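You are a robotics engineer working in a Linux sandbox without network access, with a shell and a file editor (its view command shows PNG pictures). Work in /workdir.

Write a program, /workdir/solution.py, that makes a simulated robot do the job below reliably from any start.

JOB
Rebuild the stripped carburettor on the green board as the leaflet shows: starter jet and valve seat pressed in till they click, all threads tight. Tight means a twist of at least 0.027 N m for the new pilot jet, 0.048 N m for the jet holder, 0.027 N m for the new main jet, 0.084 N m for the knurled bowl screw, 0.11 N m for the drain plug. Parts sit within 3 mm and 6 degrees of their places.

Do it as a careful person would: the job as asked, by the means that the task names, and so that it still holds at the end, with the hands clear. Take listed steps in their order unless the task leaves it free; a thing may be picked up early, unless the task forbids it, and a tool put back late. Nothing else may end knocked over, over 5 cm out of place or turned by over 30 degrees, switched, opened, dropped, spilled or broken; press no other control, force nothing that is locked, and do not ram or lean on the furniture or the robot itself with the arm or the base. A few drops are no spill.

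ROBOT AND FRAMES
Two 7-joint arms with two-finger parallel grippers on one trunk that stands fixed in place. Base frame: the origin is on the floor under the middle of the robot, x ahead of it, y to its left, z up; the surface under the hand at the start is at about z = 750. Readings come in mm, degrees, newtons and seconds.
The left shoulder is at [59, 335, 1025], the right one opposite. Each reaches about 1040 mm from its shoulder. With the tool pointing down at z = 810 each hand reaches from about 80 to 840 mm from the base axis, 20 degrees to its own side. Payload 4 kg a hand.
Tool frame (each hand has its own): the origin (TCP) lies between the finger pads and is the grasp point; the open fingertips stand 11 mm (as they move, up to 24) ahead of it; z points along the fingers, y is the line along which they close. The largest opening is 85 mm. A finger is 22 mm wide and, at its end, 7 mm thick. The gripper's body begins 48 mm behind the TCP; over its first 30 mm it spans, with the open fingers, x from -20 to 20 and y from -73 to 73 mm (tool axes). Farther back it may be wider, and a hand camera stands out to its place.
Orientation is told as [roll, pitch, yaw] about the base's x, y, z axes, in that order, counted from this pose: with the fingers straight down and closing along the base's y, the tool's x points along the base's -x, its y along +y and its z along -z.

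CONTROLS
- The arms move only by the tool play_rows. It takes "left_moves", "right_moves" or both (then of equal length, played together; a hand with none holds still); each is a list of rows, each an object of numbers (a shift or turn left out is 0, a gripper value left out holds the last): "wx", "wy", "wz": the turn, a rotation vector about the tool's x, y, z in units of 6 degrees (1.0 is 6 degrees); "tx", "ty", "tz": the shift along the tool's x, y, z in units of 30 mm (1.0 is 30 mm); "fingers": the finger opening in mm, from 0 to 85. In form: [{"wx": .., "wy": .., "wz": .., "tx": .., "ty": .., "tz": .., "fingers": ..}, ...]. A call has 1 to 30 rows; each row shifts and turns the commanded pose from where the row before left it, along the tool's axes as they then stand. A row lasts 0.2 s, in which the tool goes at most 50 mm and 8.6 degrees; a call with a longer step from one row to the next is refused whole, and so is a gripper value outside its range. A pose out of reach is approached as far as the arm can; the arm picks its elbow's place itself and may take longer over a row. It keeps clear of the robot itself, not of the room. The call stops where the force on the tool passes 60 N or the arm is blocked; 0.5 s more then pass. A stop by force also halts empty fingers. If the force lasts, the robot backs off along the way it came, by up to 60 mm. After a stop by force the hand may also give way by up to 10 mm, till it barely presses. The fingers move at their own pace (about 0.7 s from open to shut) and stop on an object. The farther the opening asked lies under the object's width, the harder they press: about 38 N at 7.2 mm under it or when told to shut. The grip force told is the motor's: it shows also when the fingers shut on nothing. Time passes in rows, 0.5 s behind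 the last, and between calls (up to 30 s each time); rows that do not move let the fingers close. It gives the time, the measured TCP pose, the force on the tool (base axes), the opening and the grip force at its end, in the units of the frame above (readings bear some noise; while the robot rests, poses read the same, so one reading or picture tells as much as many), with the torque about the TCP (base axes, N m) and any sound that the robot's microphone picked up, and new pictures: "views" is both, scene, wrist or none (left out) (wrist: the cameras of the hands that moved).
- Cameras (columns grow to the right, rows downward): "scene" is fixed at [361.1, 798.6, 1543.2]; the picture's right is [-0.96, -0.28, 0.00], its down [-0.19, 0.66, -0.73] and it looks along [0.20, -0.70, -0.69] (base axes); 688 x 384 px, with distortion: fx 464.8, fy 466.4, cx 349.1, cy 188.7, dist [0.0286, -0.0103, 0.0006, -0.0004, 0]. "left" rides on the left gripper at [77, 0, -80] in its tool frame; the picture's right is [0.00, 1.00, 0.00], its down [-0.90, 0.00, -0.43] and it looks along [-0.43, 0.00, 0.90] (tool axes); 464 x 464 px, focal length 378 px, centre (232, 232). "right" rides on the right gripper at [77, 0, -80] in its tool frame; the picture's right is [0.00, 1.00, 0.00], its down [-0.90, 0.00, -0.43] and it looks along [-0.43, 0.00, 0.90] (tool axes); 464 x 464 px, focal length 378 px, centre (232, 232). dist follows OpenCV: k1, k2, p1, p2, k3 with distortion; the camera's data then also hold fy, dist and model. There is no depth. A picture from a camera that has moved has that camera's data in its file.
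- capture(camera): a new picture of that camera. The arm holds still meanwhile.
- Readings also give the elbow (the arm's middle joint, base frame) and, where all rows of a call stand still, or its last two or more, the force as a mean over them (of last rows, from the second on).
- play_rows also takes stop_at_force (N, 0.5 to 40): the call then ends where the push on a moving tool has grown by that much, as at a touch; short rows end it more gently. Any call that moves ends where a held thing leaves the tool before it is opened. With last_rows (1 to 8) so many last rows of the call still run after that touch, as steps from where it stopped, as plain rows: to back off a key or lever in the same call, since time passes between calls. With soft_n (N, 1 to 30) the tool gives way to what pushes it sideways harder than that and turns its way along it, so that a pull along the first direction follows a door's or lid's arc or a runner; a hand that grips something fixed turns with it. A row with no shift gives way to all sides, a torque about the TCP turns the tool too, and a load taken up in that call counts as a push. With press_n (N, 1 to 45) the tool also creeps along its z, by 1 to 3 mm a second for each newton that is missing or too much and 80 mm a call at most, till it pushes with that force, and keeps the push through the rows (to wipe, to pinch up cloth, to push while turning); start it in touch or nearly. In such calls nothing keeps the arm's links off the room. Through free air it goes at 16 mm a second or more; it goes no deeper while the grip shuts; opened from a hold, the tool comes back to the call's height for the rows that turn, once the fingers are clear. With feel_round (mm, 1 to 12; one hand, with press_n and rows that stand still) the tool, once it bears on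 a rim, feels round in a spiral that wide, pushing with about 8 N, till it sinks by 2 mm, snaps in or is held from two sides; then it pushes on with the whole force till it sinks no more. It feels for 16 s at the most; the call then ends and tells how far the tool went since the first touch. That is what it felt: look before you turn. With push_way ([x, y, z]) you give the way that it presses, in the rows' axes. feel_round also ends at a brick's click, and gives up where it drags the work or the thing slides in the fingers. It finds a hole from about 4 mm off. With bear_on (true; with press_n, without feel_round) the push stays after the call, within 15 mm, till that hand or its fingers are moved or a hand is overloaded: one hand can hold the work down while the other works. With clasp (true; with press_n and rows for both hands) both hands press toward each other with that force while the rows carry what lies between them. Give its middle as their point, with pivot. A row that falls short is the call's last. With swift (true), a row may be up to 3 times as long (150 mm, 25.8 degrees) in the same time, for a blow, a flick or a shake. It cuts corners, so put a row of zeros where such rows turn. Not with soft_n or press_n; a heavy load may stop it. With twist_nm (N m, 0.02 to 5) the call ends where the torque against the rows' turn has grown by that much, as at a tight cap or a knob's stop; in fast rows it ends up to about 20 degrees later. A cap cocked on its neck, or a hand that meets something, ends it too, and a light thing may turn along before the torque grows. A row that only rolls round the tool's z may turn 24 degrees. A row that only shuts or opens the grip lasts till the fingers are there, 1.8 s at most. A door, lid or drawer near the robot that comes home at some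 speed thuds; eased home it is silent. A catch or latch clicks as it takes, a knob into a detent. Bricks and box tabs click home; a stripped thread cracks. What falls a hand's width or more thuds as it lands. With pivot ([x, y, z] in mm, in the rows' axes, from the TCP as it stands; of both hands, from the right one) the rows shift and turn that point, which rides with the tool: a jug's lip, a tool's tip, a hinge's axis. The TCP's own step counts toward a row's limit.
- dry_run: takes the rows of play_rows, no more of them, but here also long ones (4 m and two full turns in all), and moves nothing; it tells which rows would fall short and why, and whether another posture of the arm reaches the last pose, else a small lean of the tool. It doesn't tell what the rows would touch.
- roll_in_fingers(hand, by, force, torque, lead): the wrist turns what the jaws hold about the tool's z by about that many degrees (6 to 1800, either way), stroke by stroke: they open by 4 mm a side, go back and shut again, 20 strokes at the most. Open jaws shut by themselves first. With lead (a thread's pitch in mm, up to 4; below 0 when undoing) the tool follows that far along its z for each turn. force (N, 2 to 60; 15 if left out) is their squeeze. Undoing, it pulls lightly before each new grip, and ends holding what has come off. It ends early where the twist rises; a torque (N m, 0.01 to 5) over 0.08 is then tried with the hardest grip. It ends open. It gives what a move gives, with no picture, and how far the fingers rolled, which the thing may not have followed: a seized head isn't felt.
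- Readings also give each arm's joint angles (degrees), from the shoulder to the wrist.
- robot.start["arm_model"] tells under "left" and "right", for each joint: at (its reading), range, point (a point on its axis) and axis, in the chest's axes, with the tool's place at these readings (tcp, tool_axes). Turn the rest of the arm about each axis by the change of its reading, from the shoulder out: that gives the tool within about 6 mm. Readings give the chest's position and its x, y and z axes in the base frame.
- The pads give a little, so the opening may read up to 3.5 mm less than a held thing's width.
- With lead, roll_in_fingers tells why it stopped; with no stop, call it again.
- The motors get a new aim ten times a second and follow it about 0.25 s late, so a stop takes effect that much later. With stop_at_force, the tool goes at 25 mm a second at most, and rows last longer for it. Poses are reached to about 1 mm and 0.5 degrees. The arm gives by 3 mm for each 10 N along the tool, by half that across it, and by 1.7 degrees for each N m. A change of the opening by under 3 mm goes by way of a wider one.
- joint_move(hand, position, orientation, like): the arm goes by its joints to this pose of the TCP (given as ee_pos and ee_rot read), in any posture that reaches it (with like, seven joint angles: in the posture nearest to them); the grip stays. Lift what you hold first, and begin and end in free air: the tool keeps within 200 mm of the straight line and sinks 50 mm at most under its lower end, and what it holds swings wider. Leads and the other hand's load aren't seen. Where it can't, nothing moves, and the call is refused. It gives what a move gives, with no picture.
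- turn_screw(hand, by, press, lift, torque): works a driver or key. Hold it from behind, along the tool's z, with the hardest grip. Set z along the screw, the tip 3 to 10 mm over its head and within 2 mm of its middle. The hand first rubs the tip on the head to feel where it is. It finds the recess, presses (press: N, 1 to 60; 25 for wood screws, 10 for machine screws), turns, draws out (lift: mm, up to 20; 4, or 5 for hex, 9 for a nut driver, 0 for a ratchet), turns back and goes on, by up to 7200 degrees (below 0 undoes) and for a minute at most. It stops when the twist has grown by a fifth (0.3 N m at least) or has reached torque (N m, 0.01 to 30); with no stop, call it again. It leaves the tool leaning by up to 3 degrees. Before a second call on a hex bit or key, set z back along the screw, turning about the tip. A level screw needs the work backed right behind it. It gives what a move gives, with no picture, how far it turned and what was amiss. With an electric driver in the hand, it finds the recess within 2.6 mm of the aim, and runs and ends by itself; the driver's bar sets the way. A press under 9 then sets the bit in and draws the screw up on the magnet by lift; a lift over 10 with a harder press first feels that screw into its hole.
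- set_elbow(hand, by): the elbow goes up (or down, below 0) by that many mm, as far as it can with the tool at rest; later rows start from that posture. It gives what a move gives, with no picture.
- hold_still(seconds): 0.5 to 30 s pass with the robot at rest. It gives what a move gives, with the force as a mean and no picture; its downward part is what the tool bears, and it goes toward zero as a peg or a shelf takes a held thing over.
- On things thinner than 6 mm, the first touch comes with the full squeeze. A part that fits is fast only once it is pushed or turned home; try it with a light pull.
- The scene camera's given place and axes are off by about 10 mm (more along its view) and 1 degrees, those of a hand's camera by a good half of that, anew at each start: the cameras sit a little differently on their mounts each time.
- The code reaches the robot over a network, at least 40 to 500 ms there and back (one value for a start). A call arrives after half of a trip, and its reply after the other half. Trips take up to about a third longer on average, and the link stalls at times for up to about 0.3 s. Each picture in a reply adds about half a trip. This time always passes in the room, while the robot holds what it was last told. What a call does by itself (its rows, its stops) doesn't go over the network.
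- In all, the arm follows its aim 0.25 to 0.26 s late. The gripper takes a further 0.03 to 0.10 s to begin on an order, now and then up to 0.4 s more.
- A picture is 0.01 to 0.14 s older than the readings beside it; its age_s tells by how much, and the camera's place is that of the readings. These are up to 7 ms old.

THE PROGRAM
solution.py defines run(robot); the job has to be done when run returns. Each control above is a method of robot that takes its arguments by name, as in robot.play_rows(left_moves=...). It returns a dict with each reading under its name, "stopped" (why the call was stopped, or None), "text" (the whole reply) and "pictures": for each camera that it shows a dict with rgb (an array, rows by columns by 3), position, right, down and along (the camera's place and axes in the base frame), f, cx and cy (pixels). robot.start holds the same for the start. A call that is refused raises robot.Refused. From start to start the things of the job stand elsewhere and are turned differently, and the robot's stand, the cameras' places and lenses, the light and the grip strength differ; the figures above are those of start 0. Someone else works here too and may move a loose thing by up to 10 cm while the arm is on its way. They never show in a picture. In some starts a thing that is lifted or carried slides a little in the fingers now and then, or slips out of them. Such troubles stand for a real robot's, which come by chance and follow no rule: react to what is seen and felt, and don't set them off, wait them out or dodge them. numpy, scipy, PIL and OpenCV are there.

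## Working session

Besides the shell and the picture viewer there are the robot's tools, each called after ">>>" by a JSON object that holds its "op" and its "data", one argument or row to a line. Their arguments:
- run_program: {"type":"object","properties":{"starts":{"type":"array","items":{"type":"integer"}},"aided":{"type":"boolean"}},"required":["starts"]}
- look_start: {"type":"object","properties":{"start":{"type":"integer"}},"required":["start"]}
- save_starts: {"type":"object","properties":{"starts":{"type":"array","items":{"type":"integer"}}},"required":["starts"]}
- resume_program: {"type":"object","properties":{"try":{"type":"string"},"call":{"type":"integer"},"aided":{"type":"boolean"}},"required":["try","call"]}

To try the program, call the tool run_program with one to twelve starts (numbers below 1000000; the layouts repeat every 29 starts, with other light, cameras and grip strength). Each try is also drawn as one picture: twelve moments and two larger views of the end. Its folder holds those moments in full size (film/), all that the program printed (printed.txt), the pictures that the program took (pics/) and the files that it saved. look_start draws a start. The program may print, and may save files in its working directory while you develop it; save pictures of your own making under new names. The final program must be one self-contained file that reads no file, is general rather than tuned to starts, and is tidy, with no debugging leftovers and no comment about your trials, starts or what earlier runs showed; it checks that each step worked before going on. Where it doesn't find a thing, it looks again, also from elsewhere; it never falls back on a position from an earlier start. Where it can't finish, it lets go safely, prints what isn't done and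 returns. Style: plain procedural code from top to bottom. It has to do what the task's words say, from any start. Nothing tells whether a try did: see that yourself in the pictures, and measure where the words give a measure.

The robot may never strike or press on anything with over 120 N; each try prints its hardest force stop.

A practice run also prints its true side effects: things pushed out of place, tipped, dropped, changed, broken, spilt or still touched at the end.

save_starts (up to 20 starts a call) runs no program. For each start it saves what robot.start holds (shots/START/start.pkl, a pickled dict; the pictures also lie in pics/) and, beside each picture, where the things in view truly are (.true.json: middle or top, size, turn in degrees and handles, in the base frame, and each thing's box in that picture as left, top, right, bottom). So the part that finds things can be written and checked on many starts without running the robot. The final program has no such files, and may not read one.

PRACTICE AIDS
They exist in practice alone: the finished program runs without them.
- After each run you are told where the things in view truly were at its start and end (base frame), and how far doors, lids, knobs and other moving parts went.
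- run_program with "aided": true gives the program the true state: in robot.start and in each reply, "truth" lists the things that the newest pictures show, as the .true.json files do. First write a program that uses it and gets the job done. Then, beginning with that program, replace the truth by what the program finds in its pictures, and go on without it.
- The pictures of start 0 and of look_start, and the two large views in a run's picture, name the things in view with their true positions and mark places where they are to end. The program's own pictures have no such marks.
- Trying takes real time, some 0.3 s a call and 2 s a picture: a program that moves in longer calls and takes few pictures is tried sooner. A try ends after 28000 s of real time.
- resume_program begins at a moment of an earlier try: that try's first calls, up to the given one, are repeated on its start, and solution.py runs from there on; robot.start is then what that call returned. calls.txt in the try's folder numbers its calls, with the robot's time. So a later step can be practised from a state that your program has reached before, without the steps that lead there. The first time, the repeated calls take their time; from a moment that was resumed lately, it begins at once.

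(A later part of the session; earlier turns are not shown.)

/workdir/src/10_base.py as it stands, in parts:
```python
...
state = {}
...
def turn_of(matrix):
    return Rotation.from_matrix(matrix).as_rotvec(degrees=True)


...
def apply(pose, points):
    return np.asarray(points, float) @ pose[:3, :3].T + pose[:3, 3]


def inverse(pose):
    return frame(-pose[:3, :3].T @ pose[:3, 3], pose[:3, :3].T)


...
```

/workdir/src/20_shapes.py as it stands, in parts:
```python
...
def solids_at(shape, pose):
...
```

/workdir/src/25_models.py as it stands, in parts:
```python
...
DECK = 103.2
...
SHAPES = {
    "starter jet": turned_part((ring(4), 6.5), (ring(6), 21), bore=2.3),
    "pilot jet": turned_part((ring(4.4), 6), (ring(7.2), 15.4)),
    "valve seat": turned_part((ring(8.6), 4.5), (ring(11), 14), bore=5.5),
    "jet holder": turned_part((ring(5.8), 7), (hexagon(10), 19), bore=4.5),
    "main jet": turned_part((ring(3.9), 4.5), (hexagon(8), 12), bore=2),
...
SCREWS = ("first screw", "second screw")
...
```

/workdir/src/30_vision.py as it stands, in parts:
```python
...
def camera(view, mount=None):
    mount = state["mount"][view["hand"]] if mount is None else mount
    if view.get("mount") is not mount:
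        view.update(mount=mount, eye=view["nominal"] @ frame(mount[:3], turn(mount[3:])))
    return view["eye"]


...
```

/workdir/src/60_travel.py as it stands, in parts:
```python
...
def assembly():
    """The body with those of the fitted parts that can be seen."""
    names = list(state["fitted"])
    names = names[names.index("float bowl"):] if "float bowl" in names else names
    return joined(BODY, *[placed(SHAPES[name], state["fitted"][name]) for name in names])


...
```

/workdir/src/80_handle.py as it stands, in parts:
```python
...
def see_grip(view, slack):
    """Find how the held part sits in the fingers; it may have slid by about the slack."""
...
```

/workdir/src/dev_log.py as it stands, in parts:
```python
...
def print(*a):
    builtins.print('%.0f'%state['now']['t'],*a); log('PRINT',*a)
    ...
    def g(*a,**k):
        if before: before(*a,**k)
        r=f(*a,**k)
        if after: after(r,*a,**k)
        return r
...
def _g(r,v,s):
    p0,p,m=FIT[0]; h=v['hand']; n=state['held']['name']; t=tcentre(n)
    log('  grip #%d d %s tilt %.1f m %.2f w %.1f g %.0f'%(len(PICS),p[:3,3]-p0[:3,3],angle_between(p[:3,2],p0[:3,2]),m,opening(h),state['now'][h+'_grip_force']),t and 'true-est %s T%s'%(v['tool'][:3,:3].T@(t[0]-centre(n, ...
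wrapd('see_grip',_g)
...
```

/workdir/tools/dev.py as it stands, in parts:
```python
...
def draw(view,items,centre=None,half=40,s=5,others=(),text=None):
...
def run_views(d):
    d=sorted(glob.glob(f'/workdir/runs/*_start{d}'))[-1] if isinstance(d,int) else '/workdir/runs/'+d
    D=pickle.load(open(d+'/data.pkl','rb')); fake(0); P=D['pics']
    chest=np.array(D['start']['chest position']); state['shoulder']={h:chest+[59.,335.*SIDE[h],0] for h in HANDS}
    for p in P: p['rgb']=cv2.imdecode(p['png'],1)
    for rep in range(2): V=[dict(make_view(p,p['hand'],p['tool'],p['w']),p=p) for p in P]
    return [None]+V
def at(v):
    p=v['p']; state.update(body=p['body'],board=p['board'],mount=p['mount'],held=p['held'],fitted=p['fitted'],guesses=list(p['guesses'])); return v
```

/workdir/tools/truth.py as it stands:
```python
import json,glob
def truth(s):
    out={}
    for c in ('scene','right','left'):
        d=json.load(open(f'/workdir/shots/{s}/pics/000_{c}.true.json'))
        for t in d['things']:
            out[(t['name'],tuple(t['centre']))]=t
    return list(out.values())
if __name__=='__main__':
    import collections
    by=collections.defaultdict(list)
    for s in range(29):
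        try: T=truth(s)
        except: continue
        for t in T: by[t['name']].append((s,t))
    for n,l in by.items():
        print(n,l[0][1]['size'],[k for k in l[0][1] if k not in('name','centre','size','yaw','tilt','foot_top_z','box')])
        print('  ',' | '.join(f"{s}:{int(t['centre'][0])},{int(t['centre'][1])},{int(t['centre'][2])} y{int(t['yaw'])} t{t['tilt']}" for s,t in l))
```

```bash
cd /workdir; f(){ W=150 ./lg $1 | awk -v a=$2 -v b=$3 '$1>a && $1<b' | sed 's/^ //; s/true-est/te/; s/ F \[.*//' | grep -v "body #" ; echo; }; f 301 130 252; f 307 178 347; f 317 515 660; W=150 ./lg 294 | awk '$1>690'; for s in 290 291 296 302 293 294 301 303 307 312 297 317; do grep -o " g [0-9]*" runs/027_start$s/log.txt | sed -n 3p; done | tr '\n' ' '
```

```text
130.8 inspect #25 twin float -> twin float 0.56 [519.6 34.3 774.3] | true (([520., 35., 774.]), 0, 76.0)
130.8 TAKE twin float left cost 2.4 lean 0 u 290 grip [8. 0. 29.9] 
143.9 grip #26 d [0.7 0.1 -0.7] tilt 0.7 m 0.54 w 44.8 g 30 te [0.1 -0. 1.] T0
150.5 grip #27 d [0.1 0.1 -0.] tilt 0.4 m 0.51 w 44.8 g 30 te [0.6 -0.4 1.2] T0
156.5 advance True foot [-1.3 0.7 17.2]
157.4 grip #28 d [-0.2 0. 0.2] tilt 0.4 m 0.53 w 44.8 g 30 te [0.7 -0.4 1.6] T0
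163.4 advance True foot [-1.1 0.5 16.9]
164.4 grip #29 d [-0.1 0. 0.1] tilt 0.2 m 0.50 w 44.8 g 30 te [-0.1 0.4 1.3] T0
167.4 advance True foot [-0.7 0.6 16.6]
168.4 grip #30 d [0.2 0. -0.2] tilt 0.5 m 0.53 w 44.8 g 30 te [0.2 -0.5 1.6] T1
174.4 advance True foot [-2.3 0.4 16.7]
175.3 grip #31 d [0.2 -0. -0.2] tilt 0.2 m 0.54 w 44.8 g 30 te [-0.2 0. 1.] T0
179.1 advance True foot [-1.2 1.4 11.6]
180.2 grip #32 d [0.2 -0. -0.2] tilt 0.1 m 0.55 w 44.8 g 30 te [0.3 -0.4 1.6] T1
186.2 advance True foot [-0.7 -1.4 17.3]
187.1 PRINT Trouble with the twin float: it does not go in.
202.8 advance True foot [518.8 34.8 763.2]
202.8 release foot [-33.2 -118.6 -102.3] [-0.2 0.3 0.3]
215.4 inspect #36 twin float -> twin float 0.59 [518.6 34.5 774.3] | true (([519., 35., 774.]), 0, 76.0)
215.4 TAKE twin float left cost 2.4 lean 0 u 290 grip [8. 0. 29.9] 
229.5 grip #37 d [0.6 0. -0.7] tilt 0.4 m 0.55 w 45.1 g 30 te [0.8 -0.3 1.4] T0
236.7 grip #38 d [-0.2 0.1 0.1] tilt 0.6 m 0.52 w 45.1 g 30 te [0.2 -0.5 0.7] T0
244.8 advance False foot [-1. -1. 6.3]
244.8 release foot [-1. -1. 6.3] [0. 0.3 2.7]
251.0 seen #40 twin float merit 0.59 miss [0.6 -1.2 0.4] tilt 1.6 yaw -0 true miss [1.6 -0.9 -0.5] T0

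186.4 inspect #31 gasket -> gasket 1.14 [741.9 -47. 771.3] | true (([742., -47., 772.]), 0, -91.0)
186.4 TAKE gasket right cost 10.4 lean 21 u 255 grip [0.5 0. 17.6] 
201.0 grip #32 d [-0.1 -0.2 -0.] tilt 0.8 m 0.69 w 59.0 g 24 te [0.7 -0.1 -0.3] T1
204.6 grip #33 d [-0.1 0.1 0.1] tilt 0.4 m 0.67 w 59.0 g 25 te [0.7 -0.3 -0.4] T0
213.0 advance True foot [0.9 -1.2 6.6]
214.5 grip #34 d [0.1 -0. 0.] tilt 0.1 m 0.66 w 59.0 g 25 te [0. 0.1 -0.5] T1
224.6 advance True foot [0.7 0.2 6.5]
226.2 grip #35 d [0. 0. -0.] tilt 0.1 m 0.65 w 59.0 g 25 te [0.1 0.2 -0.9] T1
234.8 advance True foot [0.6 0.1 6.3]
236.2 grip #36 d [-0.1 0. -0.1] tilt 0.4 m 0.64 w 59.0 g 25 te [0.3 0.7 -0.6] T0
245.1 advance True foot [-0.4 -0.7 6.3]
246.5 grip #37 d [0.2 0. 0.1] tilt 0.5 m 0.65 w 59.0 g 24 te [0.8 0.2 -0.6] T1
252.5 advance True foot [0.1 0.3 6.6]
253.9 grip #38 d [-0. 0. 0.] tilt 0.0 m 0.64 w 59.0 g 25 te [0.2 -0. -1.1] T0
262.3 advance True foot [1.3 -1.9 6.1]
263.7 PRINT Trouble with the gasket: it does not go in.
275.6 advance True foot [741.8 -46.6 770.3]
275.6 release foot [137.7 57.7 -95.2] [-1.1 -0.4 0.]
289.7 inspect #42 gasket -> gasket 1.17 [741.7 -46. 771.6] | true (([742., -46., 772.]), 0, -91.0)
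289.7 TAKE gasket right cost 10.3 lean 19 u 254 grip [0.5 0. 17.6] 
304.1 grip #43 d [-0.1 -0.2 0.] tilt 0.8 m 0.69 w 58.8 g 25 te [0.5 0.3 -0.5] T0
310.6 grip #44 d [-0.1 0.3 0.1] tilt 0.4 m 0.66 w 58.8 g 25 te [0.2 0.4 -0.4] T1
319.4 advance True foot [-1. -0.2 5.6]
320.9 grip #45 d [-0. 0. -0.1] tilt 0.3 m 0.68 w 58.8 g 24 te [0.8 0.4 -0.9] T0
329.7 advance True foot [-1. -0.4 5.6]
331.1 grip #46 d [-0. -0. 0.] tilt 0.1 m 0.68 w 58.8 g 25 te [0.7 -0.2 -0.7] T1
340.2 advance True foot [0.5 1.8 4.9]
340.2 release foot [0.5 1.8 4.9] [0.7 1. 0.5]
346.8 seen #48 gasket merit 0.69 miss [0.3 -0.1 0.] tilt 1.2 yaw -0 true miss [0.5 -0.4 0.3] T0

522.0 grip #52 d [0.3 -0. 0.1] tilt 0.1 m 0.79 w 16.9 g 28 te [-0.2 -0.6 0.1] T1
526.0 grip #53 d [-0.1 -0. 0.1] tilt 0.5 m 0.83 w 16.9 g 28 te [0. -0.1 -0.2] T1
532.7 advance False foot [1. -0.7 51.5]
532.7 release foot [1. -0.7 51.5] [-0.9 -0.8 3.9]
540.3 seen #55 copper washer merit 0.72 miss [1.6 -0.9 1.5] tilt 0.5 yaw -0 true miss [1.6 -0.8 1.] T6
546.7 inspect #57 drain plug -> drain plug 0.64 [460.8 -231. 771.2]; jet baffle 0.34 [460.4 -230.5 768.6] | true (([461., -231., 771.]), 
546.7 TAKE drain plug right cost 2.0 lean 0 u 223 grip [0. 0. 34.9] 
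561.1 grip #58 d [-0.4 0.2 0.1] tilt 0.7 m 0.66 w 13.8 g 28 te [0.7 -0.4 -0.5] T0
567.6 grip #59 d [0.8 -0.3 0.1] tilt 2.2 m 0.74 w 13.8 g 28 te [-0.6 -0.4 1.9] T1
570.7 advance True foot [0.3 -0.1 52.2]
571.7 grip #60 d [0.8 0.1 0.1] tilt 0.4 m 0.58 w 13.8 g 28 te [-0.9 -0.2 1.8] T1
578.3 advance True foot [0.1 0.3 52.]
579.4 grip #61 d [-0. 0.1 0.] tilt 0.5 m 0.61 w 13.8 g 27 te [-1.6 0.3 1.2] T1
586.1 advance True foot [0.6 1. 52.1]
587.1 grip #62 d [-0.1 -0. 0.] tilt 0.6 m 0.60 w 13.8 g 28 te [-1.2 0.1 1.1] T1
593.9 advance True foot [-2.2 -0.5 52.]
594.9 grip #63 d [-0.1 0. 0.] tilt 0.7 m 0.62 w 13.8 g 28 te [-0.9 -0.4 0.9] T1
601.8 advance True foot [-0.7 1.5 52.1]
602.7 grip #64 d [-0. -0. 0.] tilt 0.7 m 0.61 w 13.8 g 28 te [-0.5 0. 1.4] T1
609.4 advance True foot [-0. -0.4 51.8]
610.4 PRINT Trouble with the drain plug: it does not go in.
622.8 advance True foot [462.6 -230.8 763.7]
622.8 release foot [96.6 317.9 -101.4] [0.4 -0.8 0.]
638.9 inspect #68 drain plug -> drain plug 0.67 [462. -231.6 771.2]; jet baffle 0.35 [461.2 -231.2 768.7] | true (([462., -232., 771.]), 
638.9 TAKE drain plug right cost 1.9 lean 0 u 42 grip [0. 0. 34.9] 
648.9 grip #69 d [-0.4 0.1 0.1] tilt 1.3 m 0.73 w 13.9 g 28 te [0.3 -0.1 -0.7] T0

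== /workdir/runs/027_start294
 690.5 body #65 d [0.1 -0.2 -0.1] -0.1 m 0.59
 690.5 seen #65 drain plug merit 0.61 miss [-0.2 0. -0.2] tilt 0.2 yaw 44 true miss [-0.7 -0.2 -0.1] T0
 701.4 inspect #67 intake collar -> intake collar 0.98 [571. -235. 787.3] T89 | true (([571., -235., 787.]), 90, 180.0)
 701.4 TAKE intake collar right cost 2.8 lean 26 u 245 grip [-0. 0. 14.1] 
 713.4 grip #68 d [-0.3 -0.3 0.8] tilt 0.9 m 0.57 w 49.9 g 39 true-est [-0.2 0.2 0.4] T90
 718.2 grip #69 d [0.3 0.2 -0.4] tilt 0.7 m 0.69 w 49.9 g 39 true-est [0.2 0.6 0.1] T91
 718.2 body #69 d [0. 0. 0.] -0.0 m 0.00
 718.2 PRINT Trouble with the intake collar: the body is not where it was.
 728.9 advance True foot [570.4 -235.1 787.1] F [0.3 -0.2 -0.3]
 728.9 release foot [215.2 -139.6 -78.1] [0.3 -0.2 -0.3]
 739.0 body #71 d [-0.3 0. -0.1] 0.1 m 0.64
 745.9 inspect #73 intake collar -> intake collar 1.03 [571.1 -235.8 786.6] T90 | true (([571., -236., 787.]), 90, -180.0)
 745.9 TAKE intake collar right cost 2.4 lean 25 u 94 grip [-0. 0. 14.1] 
 757.9 grip #74 d [-0.1 0.1 -0.6] tilt 2.6 m 0.69 w 50.1 g 39 true-est [-1.4 -0.4 0.2] T90
 762.2 grip #75 d [-0.7 -0.1 -0.6] tilt 0.5 m 0.60 w 49.4 g 39 true-est [-0.1 -0.1 0.1] T87
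 762.2 body #75 d [-2.6 -0.8 -0.1] 0.6 m 0.50
 769.4 advance False foot [63.5 0.2 -26.3] F [0.3 -5.9 -0.1]
 770.4 grip #76 d [0.1 0. -0.2] tilt 0.4 m 0.61 w 49.4 g 38 true-est [-0.5 0.2 0.1] T88
 770.4 body #76 d [-0. 0.6 0.] -0.8 m 0.50
 776.0 advance False foot [63.9 -0.1 -26.3] F [0.6 -6.2 2.4]
 777.0 grip #77 d [0.1 0. -0.1] tilt 0.2 m 0.61 w 49.4 g 39 true-est [-1. 0.5 0.3] T88
 777.0 body #77 d [-0. 0.2 -0.] 0.4 m 0.48
 783.6 advance False foot [64.2 -0.3 -25.9] F [-2.3 -5.7 1.7]
 784.6 grip #78 d [-0. -0. 0.] tilt 0.3 m 0.61 w 49.4 g 39 true-est [-0.7 0.3 0.6] T87
 784.6 body #78 d [-0.2 -0.4 -0.] 0.3 m 0.47
 791.8 advance False foot [63. -0.3 -26.3] F [0.6 -7. 5.4]
 791.8 release foot [63. -0.3 -26.3] [0.6 -7. 5.4]
 800.6 body #80 d [2.1 0.5 -0.] -0.7 m 0.58
 800.6 seen #80 intake collar merit 0.71 miss [-0.9 -0. -0.3] tilt 0.7 yaw 0 true miss [-0.6 -0.2 0.6] T90
 808.8 PRINT Not fitted: starter jet, pilot jet, valve seat, jet holder, main jet, float needle, jet baffle.
 808.8 end real 1507 cpu 62 pics 80
 g 44  g 27  g 34  g 28  g 43  g 40  g 30  g 33  g 25  g 22  g 20  g 27 
```

```bash
cd /workdir; export OMP_NUM_THREADS=1 OPENBLAS_NUM_THREADS=1; cat > /tmp/b.py <<'E'
exec(open('/workdir/tools/dev.py').read())
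V=run_views(297); ims=[]
for i in (66,67,68,70,72):
    v=at(V[i]); g=state['held']['grip']; see=dict(v)
    state['now']=dict(state['now'],right_gripper_width=v['gap']); see_grip(v,.3); g2=state['held']['grip']; print(i,g[:3,3],g[:3,2],g2[:3,3],g2[:3,2])
    c=apply(v['tool']@g2,[0,0,15])
    ims+= [draw(v,[(SHAPES['first screw'],v['tool']@g2),(assembly(),state['body'])],c,64,3)]
cv2.imwrite('v/a.png',np.hstack(ims))
E
python3 /tmp/b.py
```

```text
66 [-0.74  0.   74.76] [ 0.  0. -1.] [-1.89  0.63 74.73] [ 0.03 -0.01 -1.  ]
67 [-1.89  0.63 74.73] [ 0.03 -0.01 -1.  ] [-3.    0.46 74.73] [ 0.04 -0.01 -1.  ]
68 [-3.    0.46 74.73] [ 0.04 -0.01 -1.  ] [-3.64  0.36 74.75] [ 0.05 -0.01 -1.  ]
70 [-3.61  0.36 74.8 ] [ 0.05 -0.01 -1.  ] [-4.48  0.16 74.77] [ 0.07 -0.   -1.  ]
72 [-5.36  0.05 74.77] [ 0.08 -0.   -1.  ] [-5.94 -0.05 74.77] [ 0.09 -0.   -1.  ]
```

View /workdir/v/a.png

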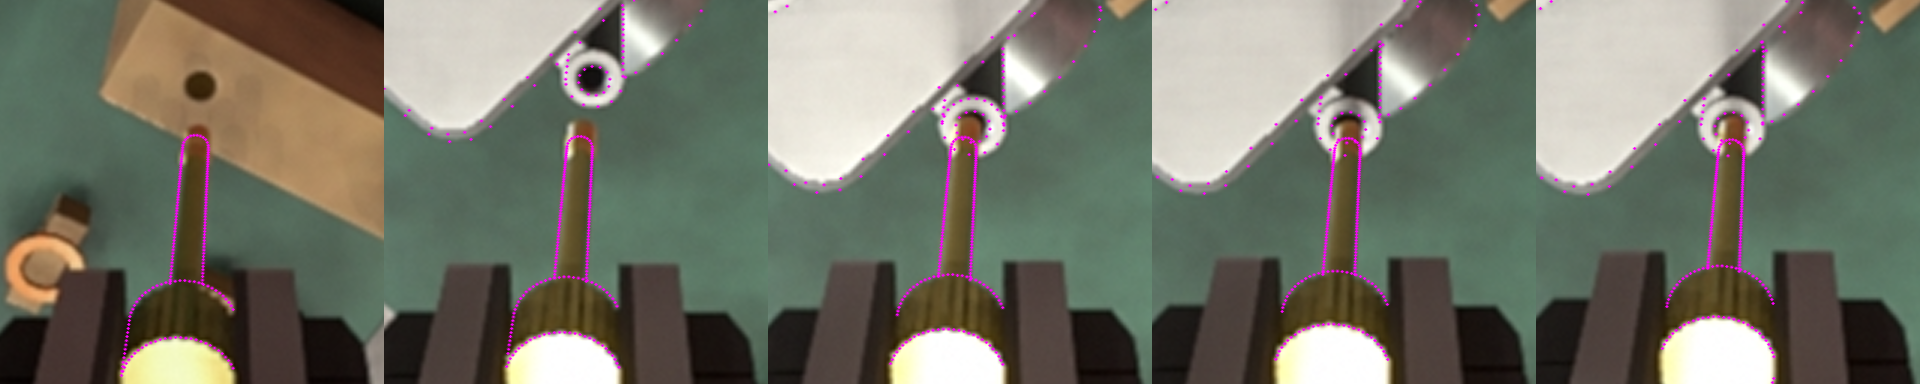

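```bash
cd /workdir; export OMP_NUM_THREADS=1 OPENBLAS_NUM_THREADS=1; cat > /tmp/b.py <<'E'
exec(open('/workdir/tools/dev.py').read())
ims=[]
for s in (297,293,294,301,303,307,312,317):
    V=run_views(s)
    for n in SCREWS[:1]:
        I=[i for i in range(1,len(V)) if V[i]['p']['held'] and V[i]['p']['held']['name']==n][:2]
        v=at(V[I[0]]); g=state['held']['grip']
        for i in I:
            v=at(V[i]); c=apply(v['tool']@g,[0,0,22])
            ims+= [draw(v,[(SHAPES[n],v['tool']@g)],c,48,5)[:, 120:360]]
cv2.imwrite('v/a.png',np.vstack([np.hstack(ims[0::2]),np.hstack(ims[1::2])]))
E
python3 /tmp/b.py; grep -h "advance\|TAKE" runs/027_start{293,294,301,303,307,312,317}/log.txt | awk '/TAKE/{p=/screw/} p&&/advance/' | sed 's/  */ /g' | cut -c1-60 | tr '\n' ';'
```

```text
 305.1 advance False foot [47.1 0.4 25.8] F [-0.8 0. 0.1]; 452.5 advance False foot [-45.7 -0.4 30.6] F [-0.8 -1.1 2.7; 268.2 advance False foot [46.1 0.3 27.3] F [0.8 0. 0. ]; 412.4 advance False foot [-46.5 -0.8 26.1] F [-0.8 0.4 -0.1; 357.0 advance True foot [46.3 1.4 31.1] F [-0.4 0.4 0.3]; 493.9 advance True foot [-46.3 0.5 40.8] F [ 0.4 -1. -0.8]; 500.1 advance True foot [-46.7 0.6 40.7] F [ 0.4 -0.2 0.5]; 507.6 advance False foot [-45.3 -0.3 28.2] F [-0.2 -0.1 -0.; 284.0 advance False foot [45.4 -0.6 26.7] F [-0.7 0.4 -0.5]; 429.0 advance False foot [-47.2 0.5 26. ] F [-0.7 0. 0.9]; 419.5 advance False foot [47.2 -0.7 26.1] F [-0.4 -0.3 -0.1; 567.6 advance False foot [-45.3 1.9 26.6] F [ 0.4 -0.2 -0.2; 319.0 advance False foot [47. 1.2 31. ] F [-0.7 0.2 5.2]; 466.7 advance True foot [-47.5 1.4 42.2] F [ 0.4 -0.2 -0.2]; 476.9 advance False foot [-46.2 -0.4 28.3] F [ 0.4 0.1 -0.4; 238.0 advance False foot [45.8 0.2 25.3] F [ 0. 1.2 -0.6]; 382.5 advance True foot [-46.6 -0.5 41.5] F [-0.9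 0.5 0.1]; 391.3 advance False foot [-47. 0.2 27.6] F [0.9 0.5 0.2];
```

View /workdir/v/a.png

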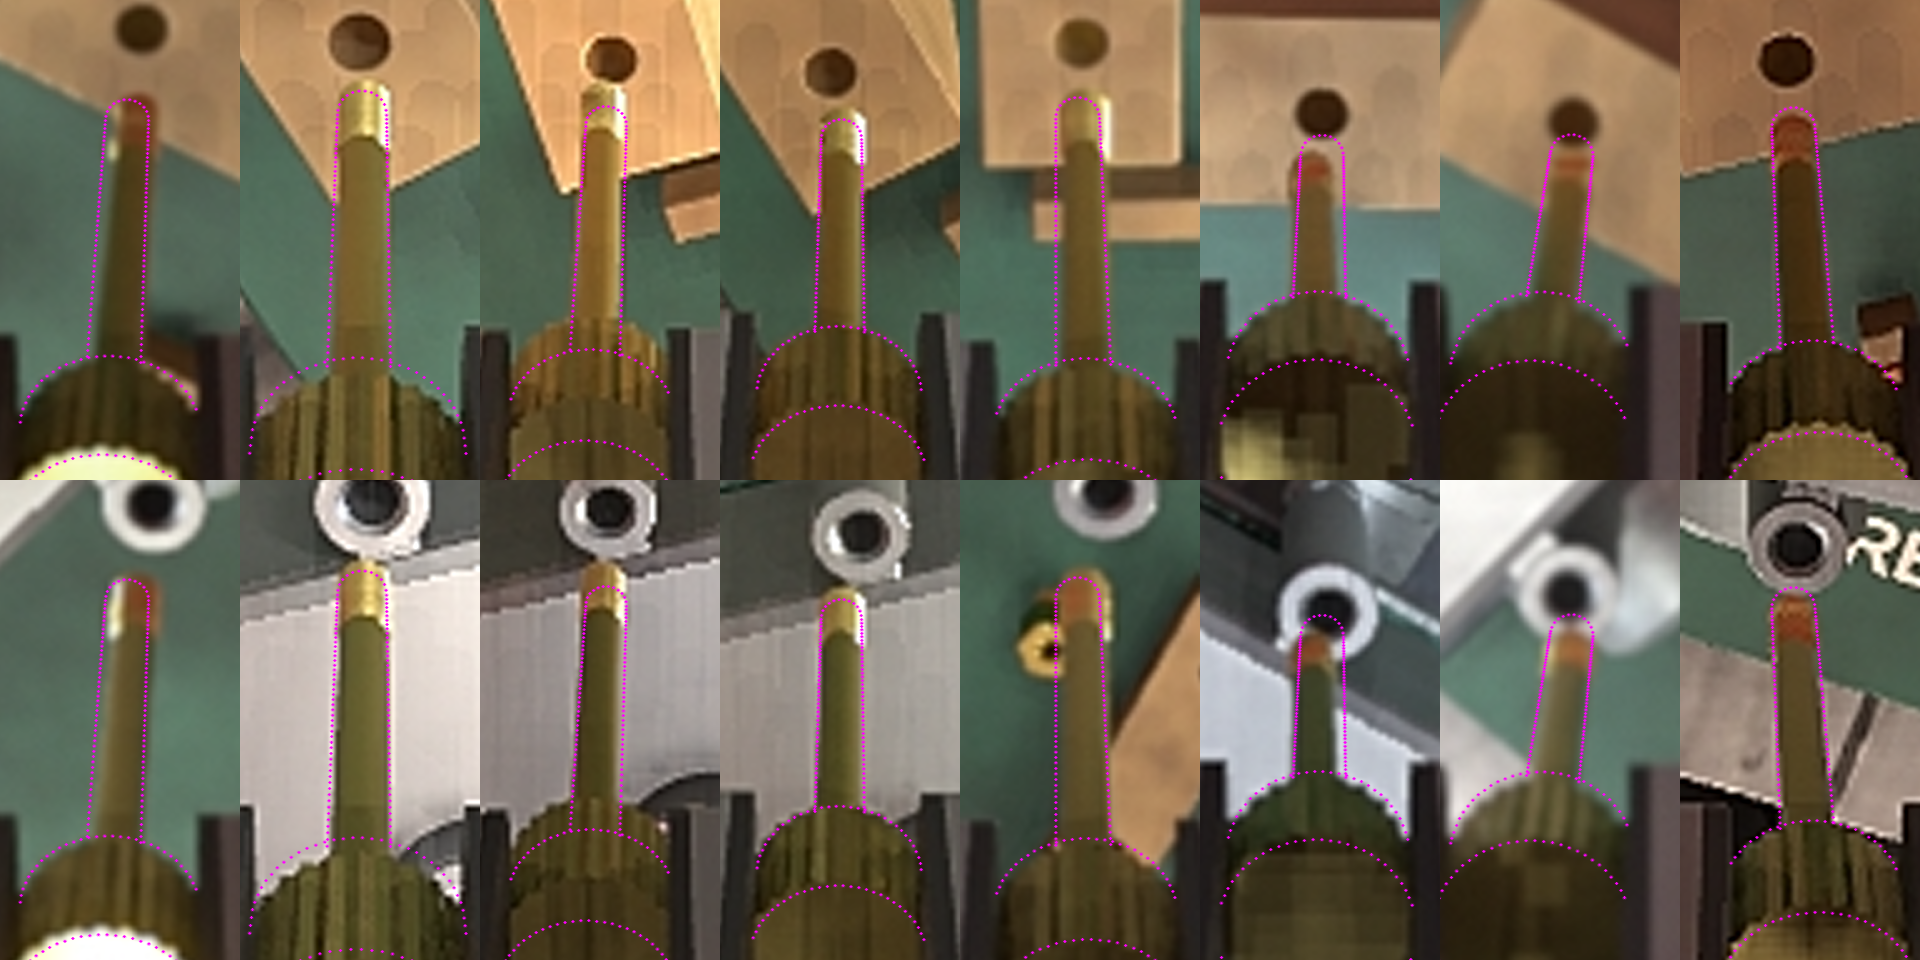

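```bash
cd /workdir; export OMP_NUM_THREADS=1 OPENBLAS_NUM_THREADS=1; cat > /tmp/b.py <<'E'
exec(open('/workdir/tools/dev.py').read())
ims=[]
V=run_views(301)
for i in (27,28,38,39,40):
    v=at(V[i]); it=[(assembly(),state['body'])]
    if state['held']: it=[(SHAPES['twin float'],v['tool']@state['held']['grip'])]+it; c=apply(it[0][1],[0,0,10]); print(i,(inverse(state['body'])@v['tool'])[:3,:3])
    else: c=apply(state['body'],[0,0,DECK+15])
    ims+= [draw(v,it[:1],c,120,2)]
V=run_views(294)
for i in (69,75,76):
    v=at(V[i]); ims+=[draw(v,[(assembly(),state['body'])],(232,232),240,1)]
cv2.imwrite('v/a.png',np.vstack([np.hstack(ims[:4]),np.hstack(ims[4:])]))
E
python3 /tmp/b.py; awk '$2>150 && $2<165' runs/027_start301/joints.txt | cut -c1-170
```

```text
27 [[ 1.   -0.   -0.01]
 [-0.   -1.    0.01]
 [-0.01 -0.01 -1.  ]]
28 [[ 1.   -0.01 -0.01]
 [-0.01 -1.    0.01]
 [-0.01 -0.01 -1.  ]]
38 [[ 1.    0.   -0.01]
 [ 0.   -1.    0.  ]
 [-0.01 -0.   -1.  ]]
left 150.5 [636.8, 10.8, 940.8] [-0.3, -0.4, 90.6] [29.3, 55.0, 0.8, 37.9, -0.2, 87.0, 60.6] 44.8 [-0.6, -0.1, 0.1] [-0.01, -0.03, 0.02]
left 151.4 [636.3, 11.2, 926.1] [-0.7, 0.1, 89.3] [29.8, 54.5, 2.5, 41.7, -1.8, 83.2, 62.6] 44.8 [0.5, 0.7, 0.6] [-0.01, -0.02, -0.01]
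left 152.2 [637.2, 11.9, 924.1] [-0.3, -0.4, 89.3] [29.8, 55.2, 2.6, 40.5, -1.7, 84.2, 62.6] 44.8 [0.1, -1.0, -1.3] [0.02, 0.0, -0.01]
left 152.9 [635.5, 11.9, 924.5] [-0.3, -0.4, 89.8] [29.9, 54.9, 2.7, 41.1, -1.7, 83.9, 62.1] 44.8 [0.6, -0.9, 0.4] [-0.04, 0.0, -0.02]
left 153.7 [636.7, 10.8, 923.3] [-0.3, -0.4, 89.3] [29.9, 55.2, 2.6, 40.5, -1.7, 84.2, 62.5] 44.8 [1.1, -0.1, -0.5] [-0.02, -0.02, 0.03]
left 154.5 [636.7, 12.2, 924.3] [-0.7, 0.0, 89.3] [29.7, 54.5, 2.5, 41.8, -1.8, 83.1, 62.7] 44.8 [0.4, 0.2, 0.6] [-0.01, 0.0, 0.0]
left 156.5 [637.1, 12.1, 911.6] [-0.9, 0.1, 89.3] [29.6, 54.7, 2.3, 43.9, -1.6, 80.7, 62.7] 44.8 [0.6, -0.7, 0.2] [0.01, -0.02, -0.01]
left 157.4 [636.7, 12.6, 927.4] [-0.3, -0.5, 89.6] [29.7, 55.1, 2.5, 40.2, -1.5, 84.8, 62.2] 44.8 [0.5, -0.1, 0.6] [-0.03, -0.01, 0.02]
left 158.4 [636.7, 11.5, 923.5] [-0.2, 0.2, 89.1] [29.4, 55.0, 2.1, 41.0, -1.8, 83.8, 62.8] 44.8 [-0.8, 1.0, 0.2] [-0.01, 0.02, -0.04]
left 159.2 [637.6, 11.9, 925.5] [-0.9, 0.3, 88.6] [29.5, 54.3, 2.1, 42.1, -1.5, 82.7, 63.3] 44.8 [0.1, -0.4, -0.1] [0.0, 0.02, 0.0]
left 159.9 [636.6, 11.6, 925.3] [-0.6, -0.2, 89.1] [29.7, 54.7, 2.3, 41.2, -1.5, 83.6, 62.7] 44.8 [-0.2, 0.1, -0.5] [0.0, -0.03, -0.06]
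left 160.7 [637.2, 12.2, 924.6] [-0.5, 0.6, 89.1] [29.2, 54.5, 1.9, 41.9, -1.9, 82.9, 63.0] 44.8 [0.2, 0.2, -0.4] [0.0, -0.01, 0.0]
left 161.4 [637.2, 12.2, 924.7] [-0.5, -0.2, 88.6] [29.6, 54.8, 2.2, 41.1, -1.4, 83.7, 63.2] 44.8 [0.1, -0.5, 0.2] [-0.01, 0.02, -0.01]
left 163.4 [637.4, 11.9, 911.6] [-0.9, 0.1, 88.6] [29.5, 54.8, 2.0, 43.7, -1.3, 80.8, 63.2] 44.8 [1.0, 0.6, -0.5] [-0.01, -0.05, 0.02]
left 164.4 [636.5, 11.4, 927.9] [-0.2, 0.0, 89.2] [29.4, 54.9, 1.9, 40.3, -1.5, 84.6, 62.6] 44.8 [0.5, 0.1, -0.3] [0.01, 0.03, -0.02]
```

View /workdir/v/a.png

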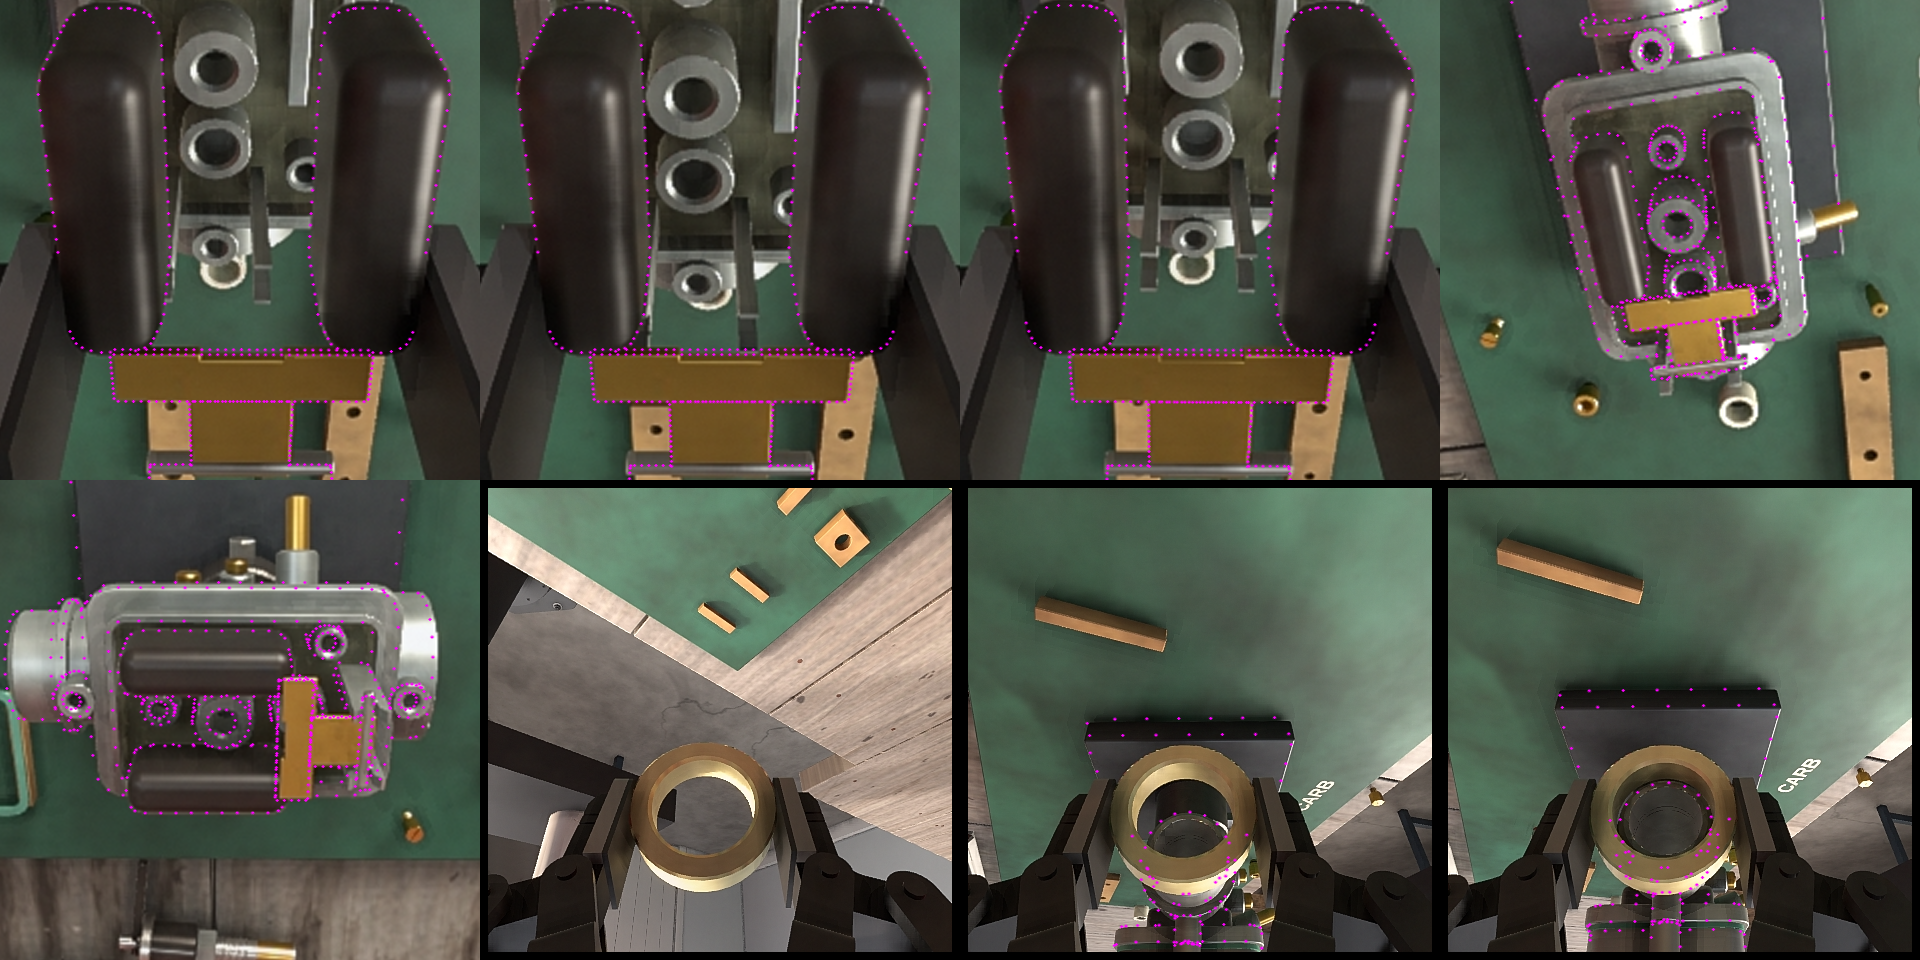

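```bash
cd /workdir; export OMP_NUM_THREADS=1 OPENBLAS_NUM_THREADS=1; cat > /tmp/b.py <<'E'
exec(open('/workdir/tools/dev.py').read())
ims=[]
V=run_views(301)
for i in (28,30,32,38):
    v=at(V[i]); P=v['tool']@state['held']['grip']; print(i,(inverse(state['body'])@P)[:3,3]-DECK*Z,turn_of((inverse(state['body'])@P)[:3,:3]),apply(inverse(P),camera(v)[:3,3]),state['mount']['left'])
    ims+= [draw(v,[(assembly(),state['body'])],apply(P,[0,0,0]),80,3,others=solids_at(SHAPES['twin float'],P))]
cv2.imwrite('v/a.png',np.hstack(ims))
E
python3 /tmp/b.py; awk '$2>706 && $2<720' runs/027_start294/joints.txt | cut -c1-170; awk '$2>756 && $2<764' runs/027_start294/joints.txt | cut -c1-170
```

```text
28 [-2.48  0.05 32.92] [-0.03  0.28  0.13] [63.63  1.94 90.92] [-2.93 -2.93 18.36 -0.41  0.27 -0.17]
30 [-0.34 -0.64 32.41] [ 0.13 -0.14 -0.18] [63.06  1.1  91.79] [-2.93 -2.93 18.36 -0.41  0.27 -0.17]
32 [ 0.44  0.39 33.49] [0.55 0.12 0.1 ] [63.48  1.97 90.89] [-2.93 -2.93 18.36 -0.41  0.27 -0.17]
38 [-1.4   2.04 48.03] [ 0.08  0.07 -0.1 ] [63.29  3.34 90.65] [-2.93 -2.93 18.36 -0.41  0.27 -0.17]
right 706.6 [571.0, -228.5, 824.5] [-0.3, -25.2, -89.7] [8.8, 53.1, -29.7, 78.9, 46.8, 74.9, 37.5] 61.1 [0.1, -0.7, -0.4] [-0.03, 0.02, 0.05]
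right 707.4 [571.2, -228.9, 824.7] [0.5, -25.4, -90.0] [9.0, 52.8, -29.5, 79.6, 47.2, 74.2, 36.7] 61.1 [-0.7, 0.7, 0.3] [0.02, -0.01, 0.0]
right 710.6 [571.1, -228.4, 801.5] [0.4, -25.4, -90.0] [9.4, 54.7, -28.6, 80.2, 48.1, 72.0, 35.3] 61.1 [-0.2, -1.0, 0.3] [0.0, -0.03, 0.03]
right 711.4 [570.7, -228.9, 800.4] [0.0, -25.7, -89.8] [9.5, 55.1, -28.5, 79.8, 48.0, 72.5, 35.6] 61.1 [-0.5, -0.6, -0.4] [0.01, -0.01, -0.04]
right 712.6 [570.7, -228.9, 799.9] [-0.1, -25.7, -90.3] [9.6, 55.2, -28.4, 79.6, 47.8, 72.6, 35.4] 49.9 [-0.1, -0.2, 0.4] [-0.01, 0.02, 0.0]
right 713.4 [570.8, -229.5, 824.2] [-0.1, -25.6, -89.8] [8.6, 53.3, -30.4, 79.1, 47.7, 75.2, 36.8] 49.9 [0.5, -0.2, -0.3] [0.02, -0.03, 0.0]
right 715.0 [570.0, -229.3, 977.5] [0.0, -25.4, -89.8] [8.4, 42.5, -32.5, 68.7, 41.5, 91.5, 48.2] 49.9 [0.4, 0.1, -0.8] [0.0, 0.04, 0.04]
right 718.2 [600.2, -184.6, 977.0] [0.5, -25.1, -139.7] [21.5, 60.4, 8.3, 25.0, 3.8, 117.6, 25.6] 49.9 [0.6, 0.0, 0.0] [-0.01, 0.04, 0.0]
right 757.1 [571.1, -241.9, 800.2] [0.1, -25.2, 89.9] [1.2, 46.5, 10.1, 92.3, -42.0, 53.1, -54.8] 50.1 [0.2, 0.7, 0.8] [-0.01, -0.01, 0.02]
right 757.9 [571.6, -242.2, 823.8] [-0.1, -24.8, 90.0] [2.0, 44.0, 11.1, 91.8, -40.6, 55.3, -57.0] 50.1 [0.9, 0.1, 0.2] [-0.02, -0.02, 0.02]
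right 759.8 [571.9, -242.0, 977.6] [0.0, -24.9, 90.0] [3.9, 32.3, 14.6, 81.3, -33.7, 74.3, -69.9] 50.1 [-0.3, -0.1, -0.2] [-0.01, -0.01, 0.0]
right 762.2 [665.5, -79.5, 848.9] [0.1, -22.4, 108.5] [15.5, 59.2, 9.3, 50.5, -31.2, 76.3, -72.8] 49.4 [0.4, 0.2, -0.3] [-0.02, -0.01, 0.0]
right 763.4 [660.9, -63.4, 852.6] [0.0, -22.4, 108.5] [17.0, 58.8, 9.3, 50.8, -31.2, 75.9, -74.3] 49.4 [-0.5, -0.5, -0.6] [0.01, 0.03, 0.0]
```

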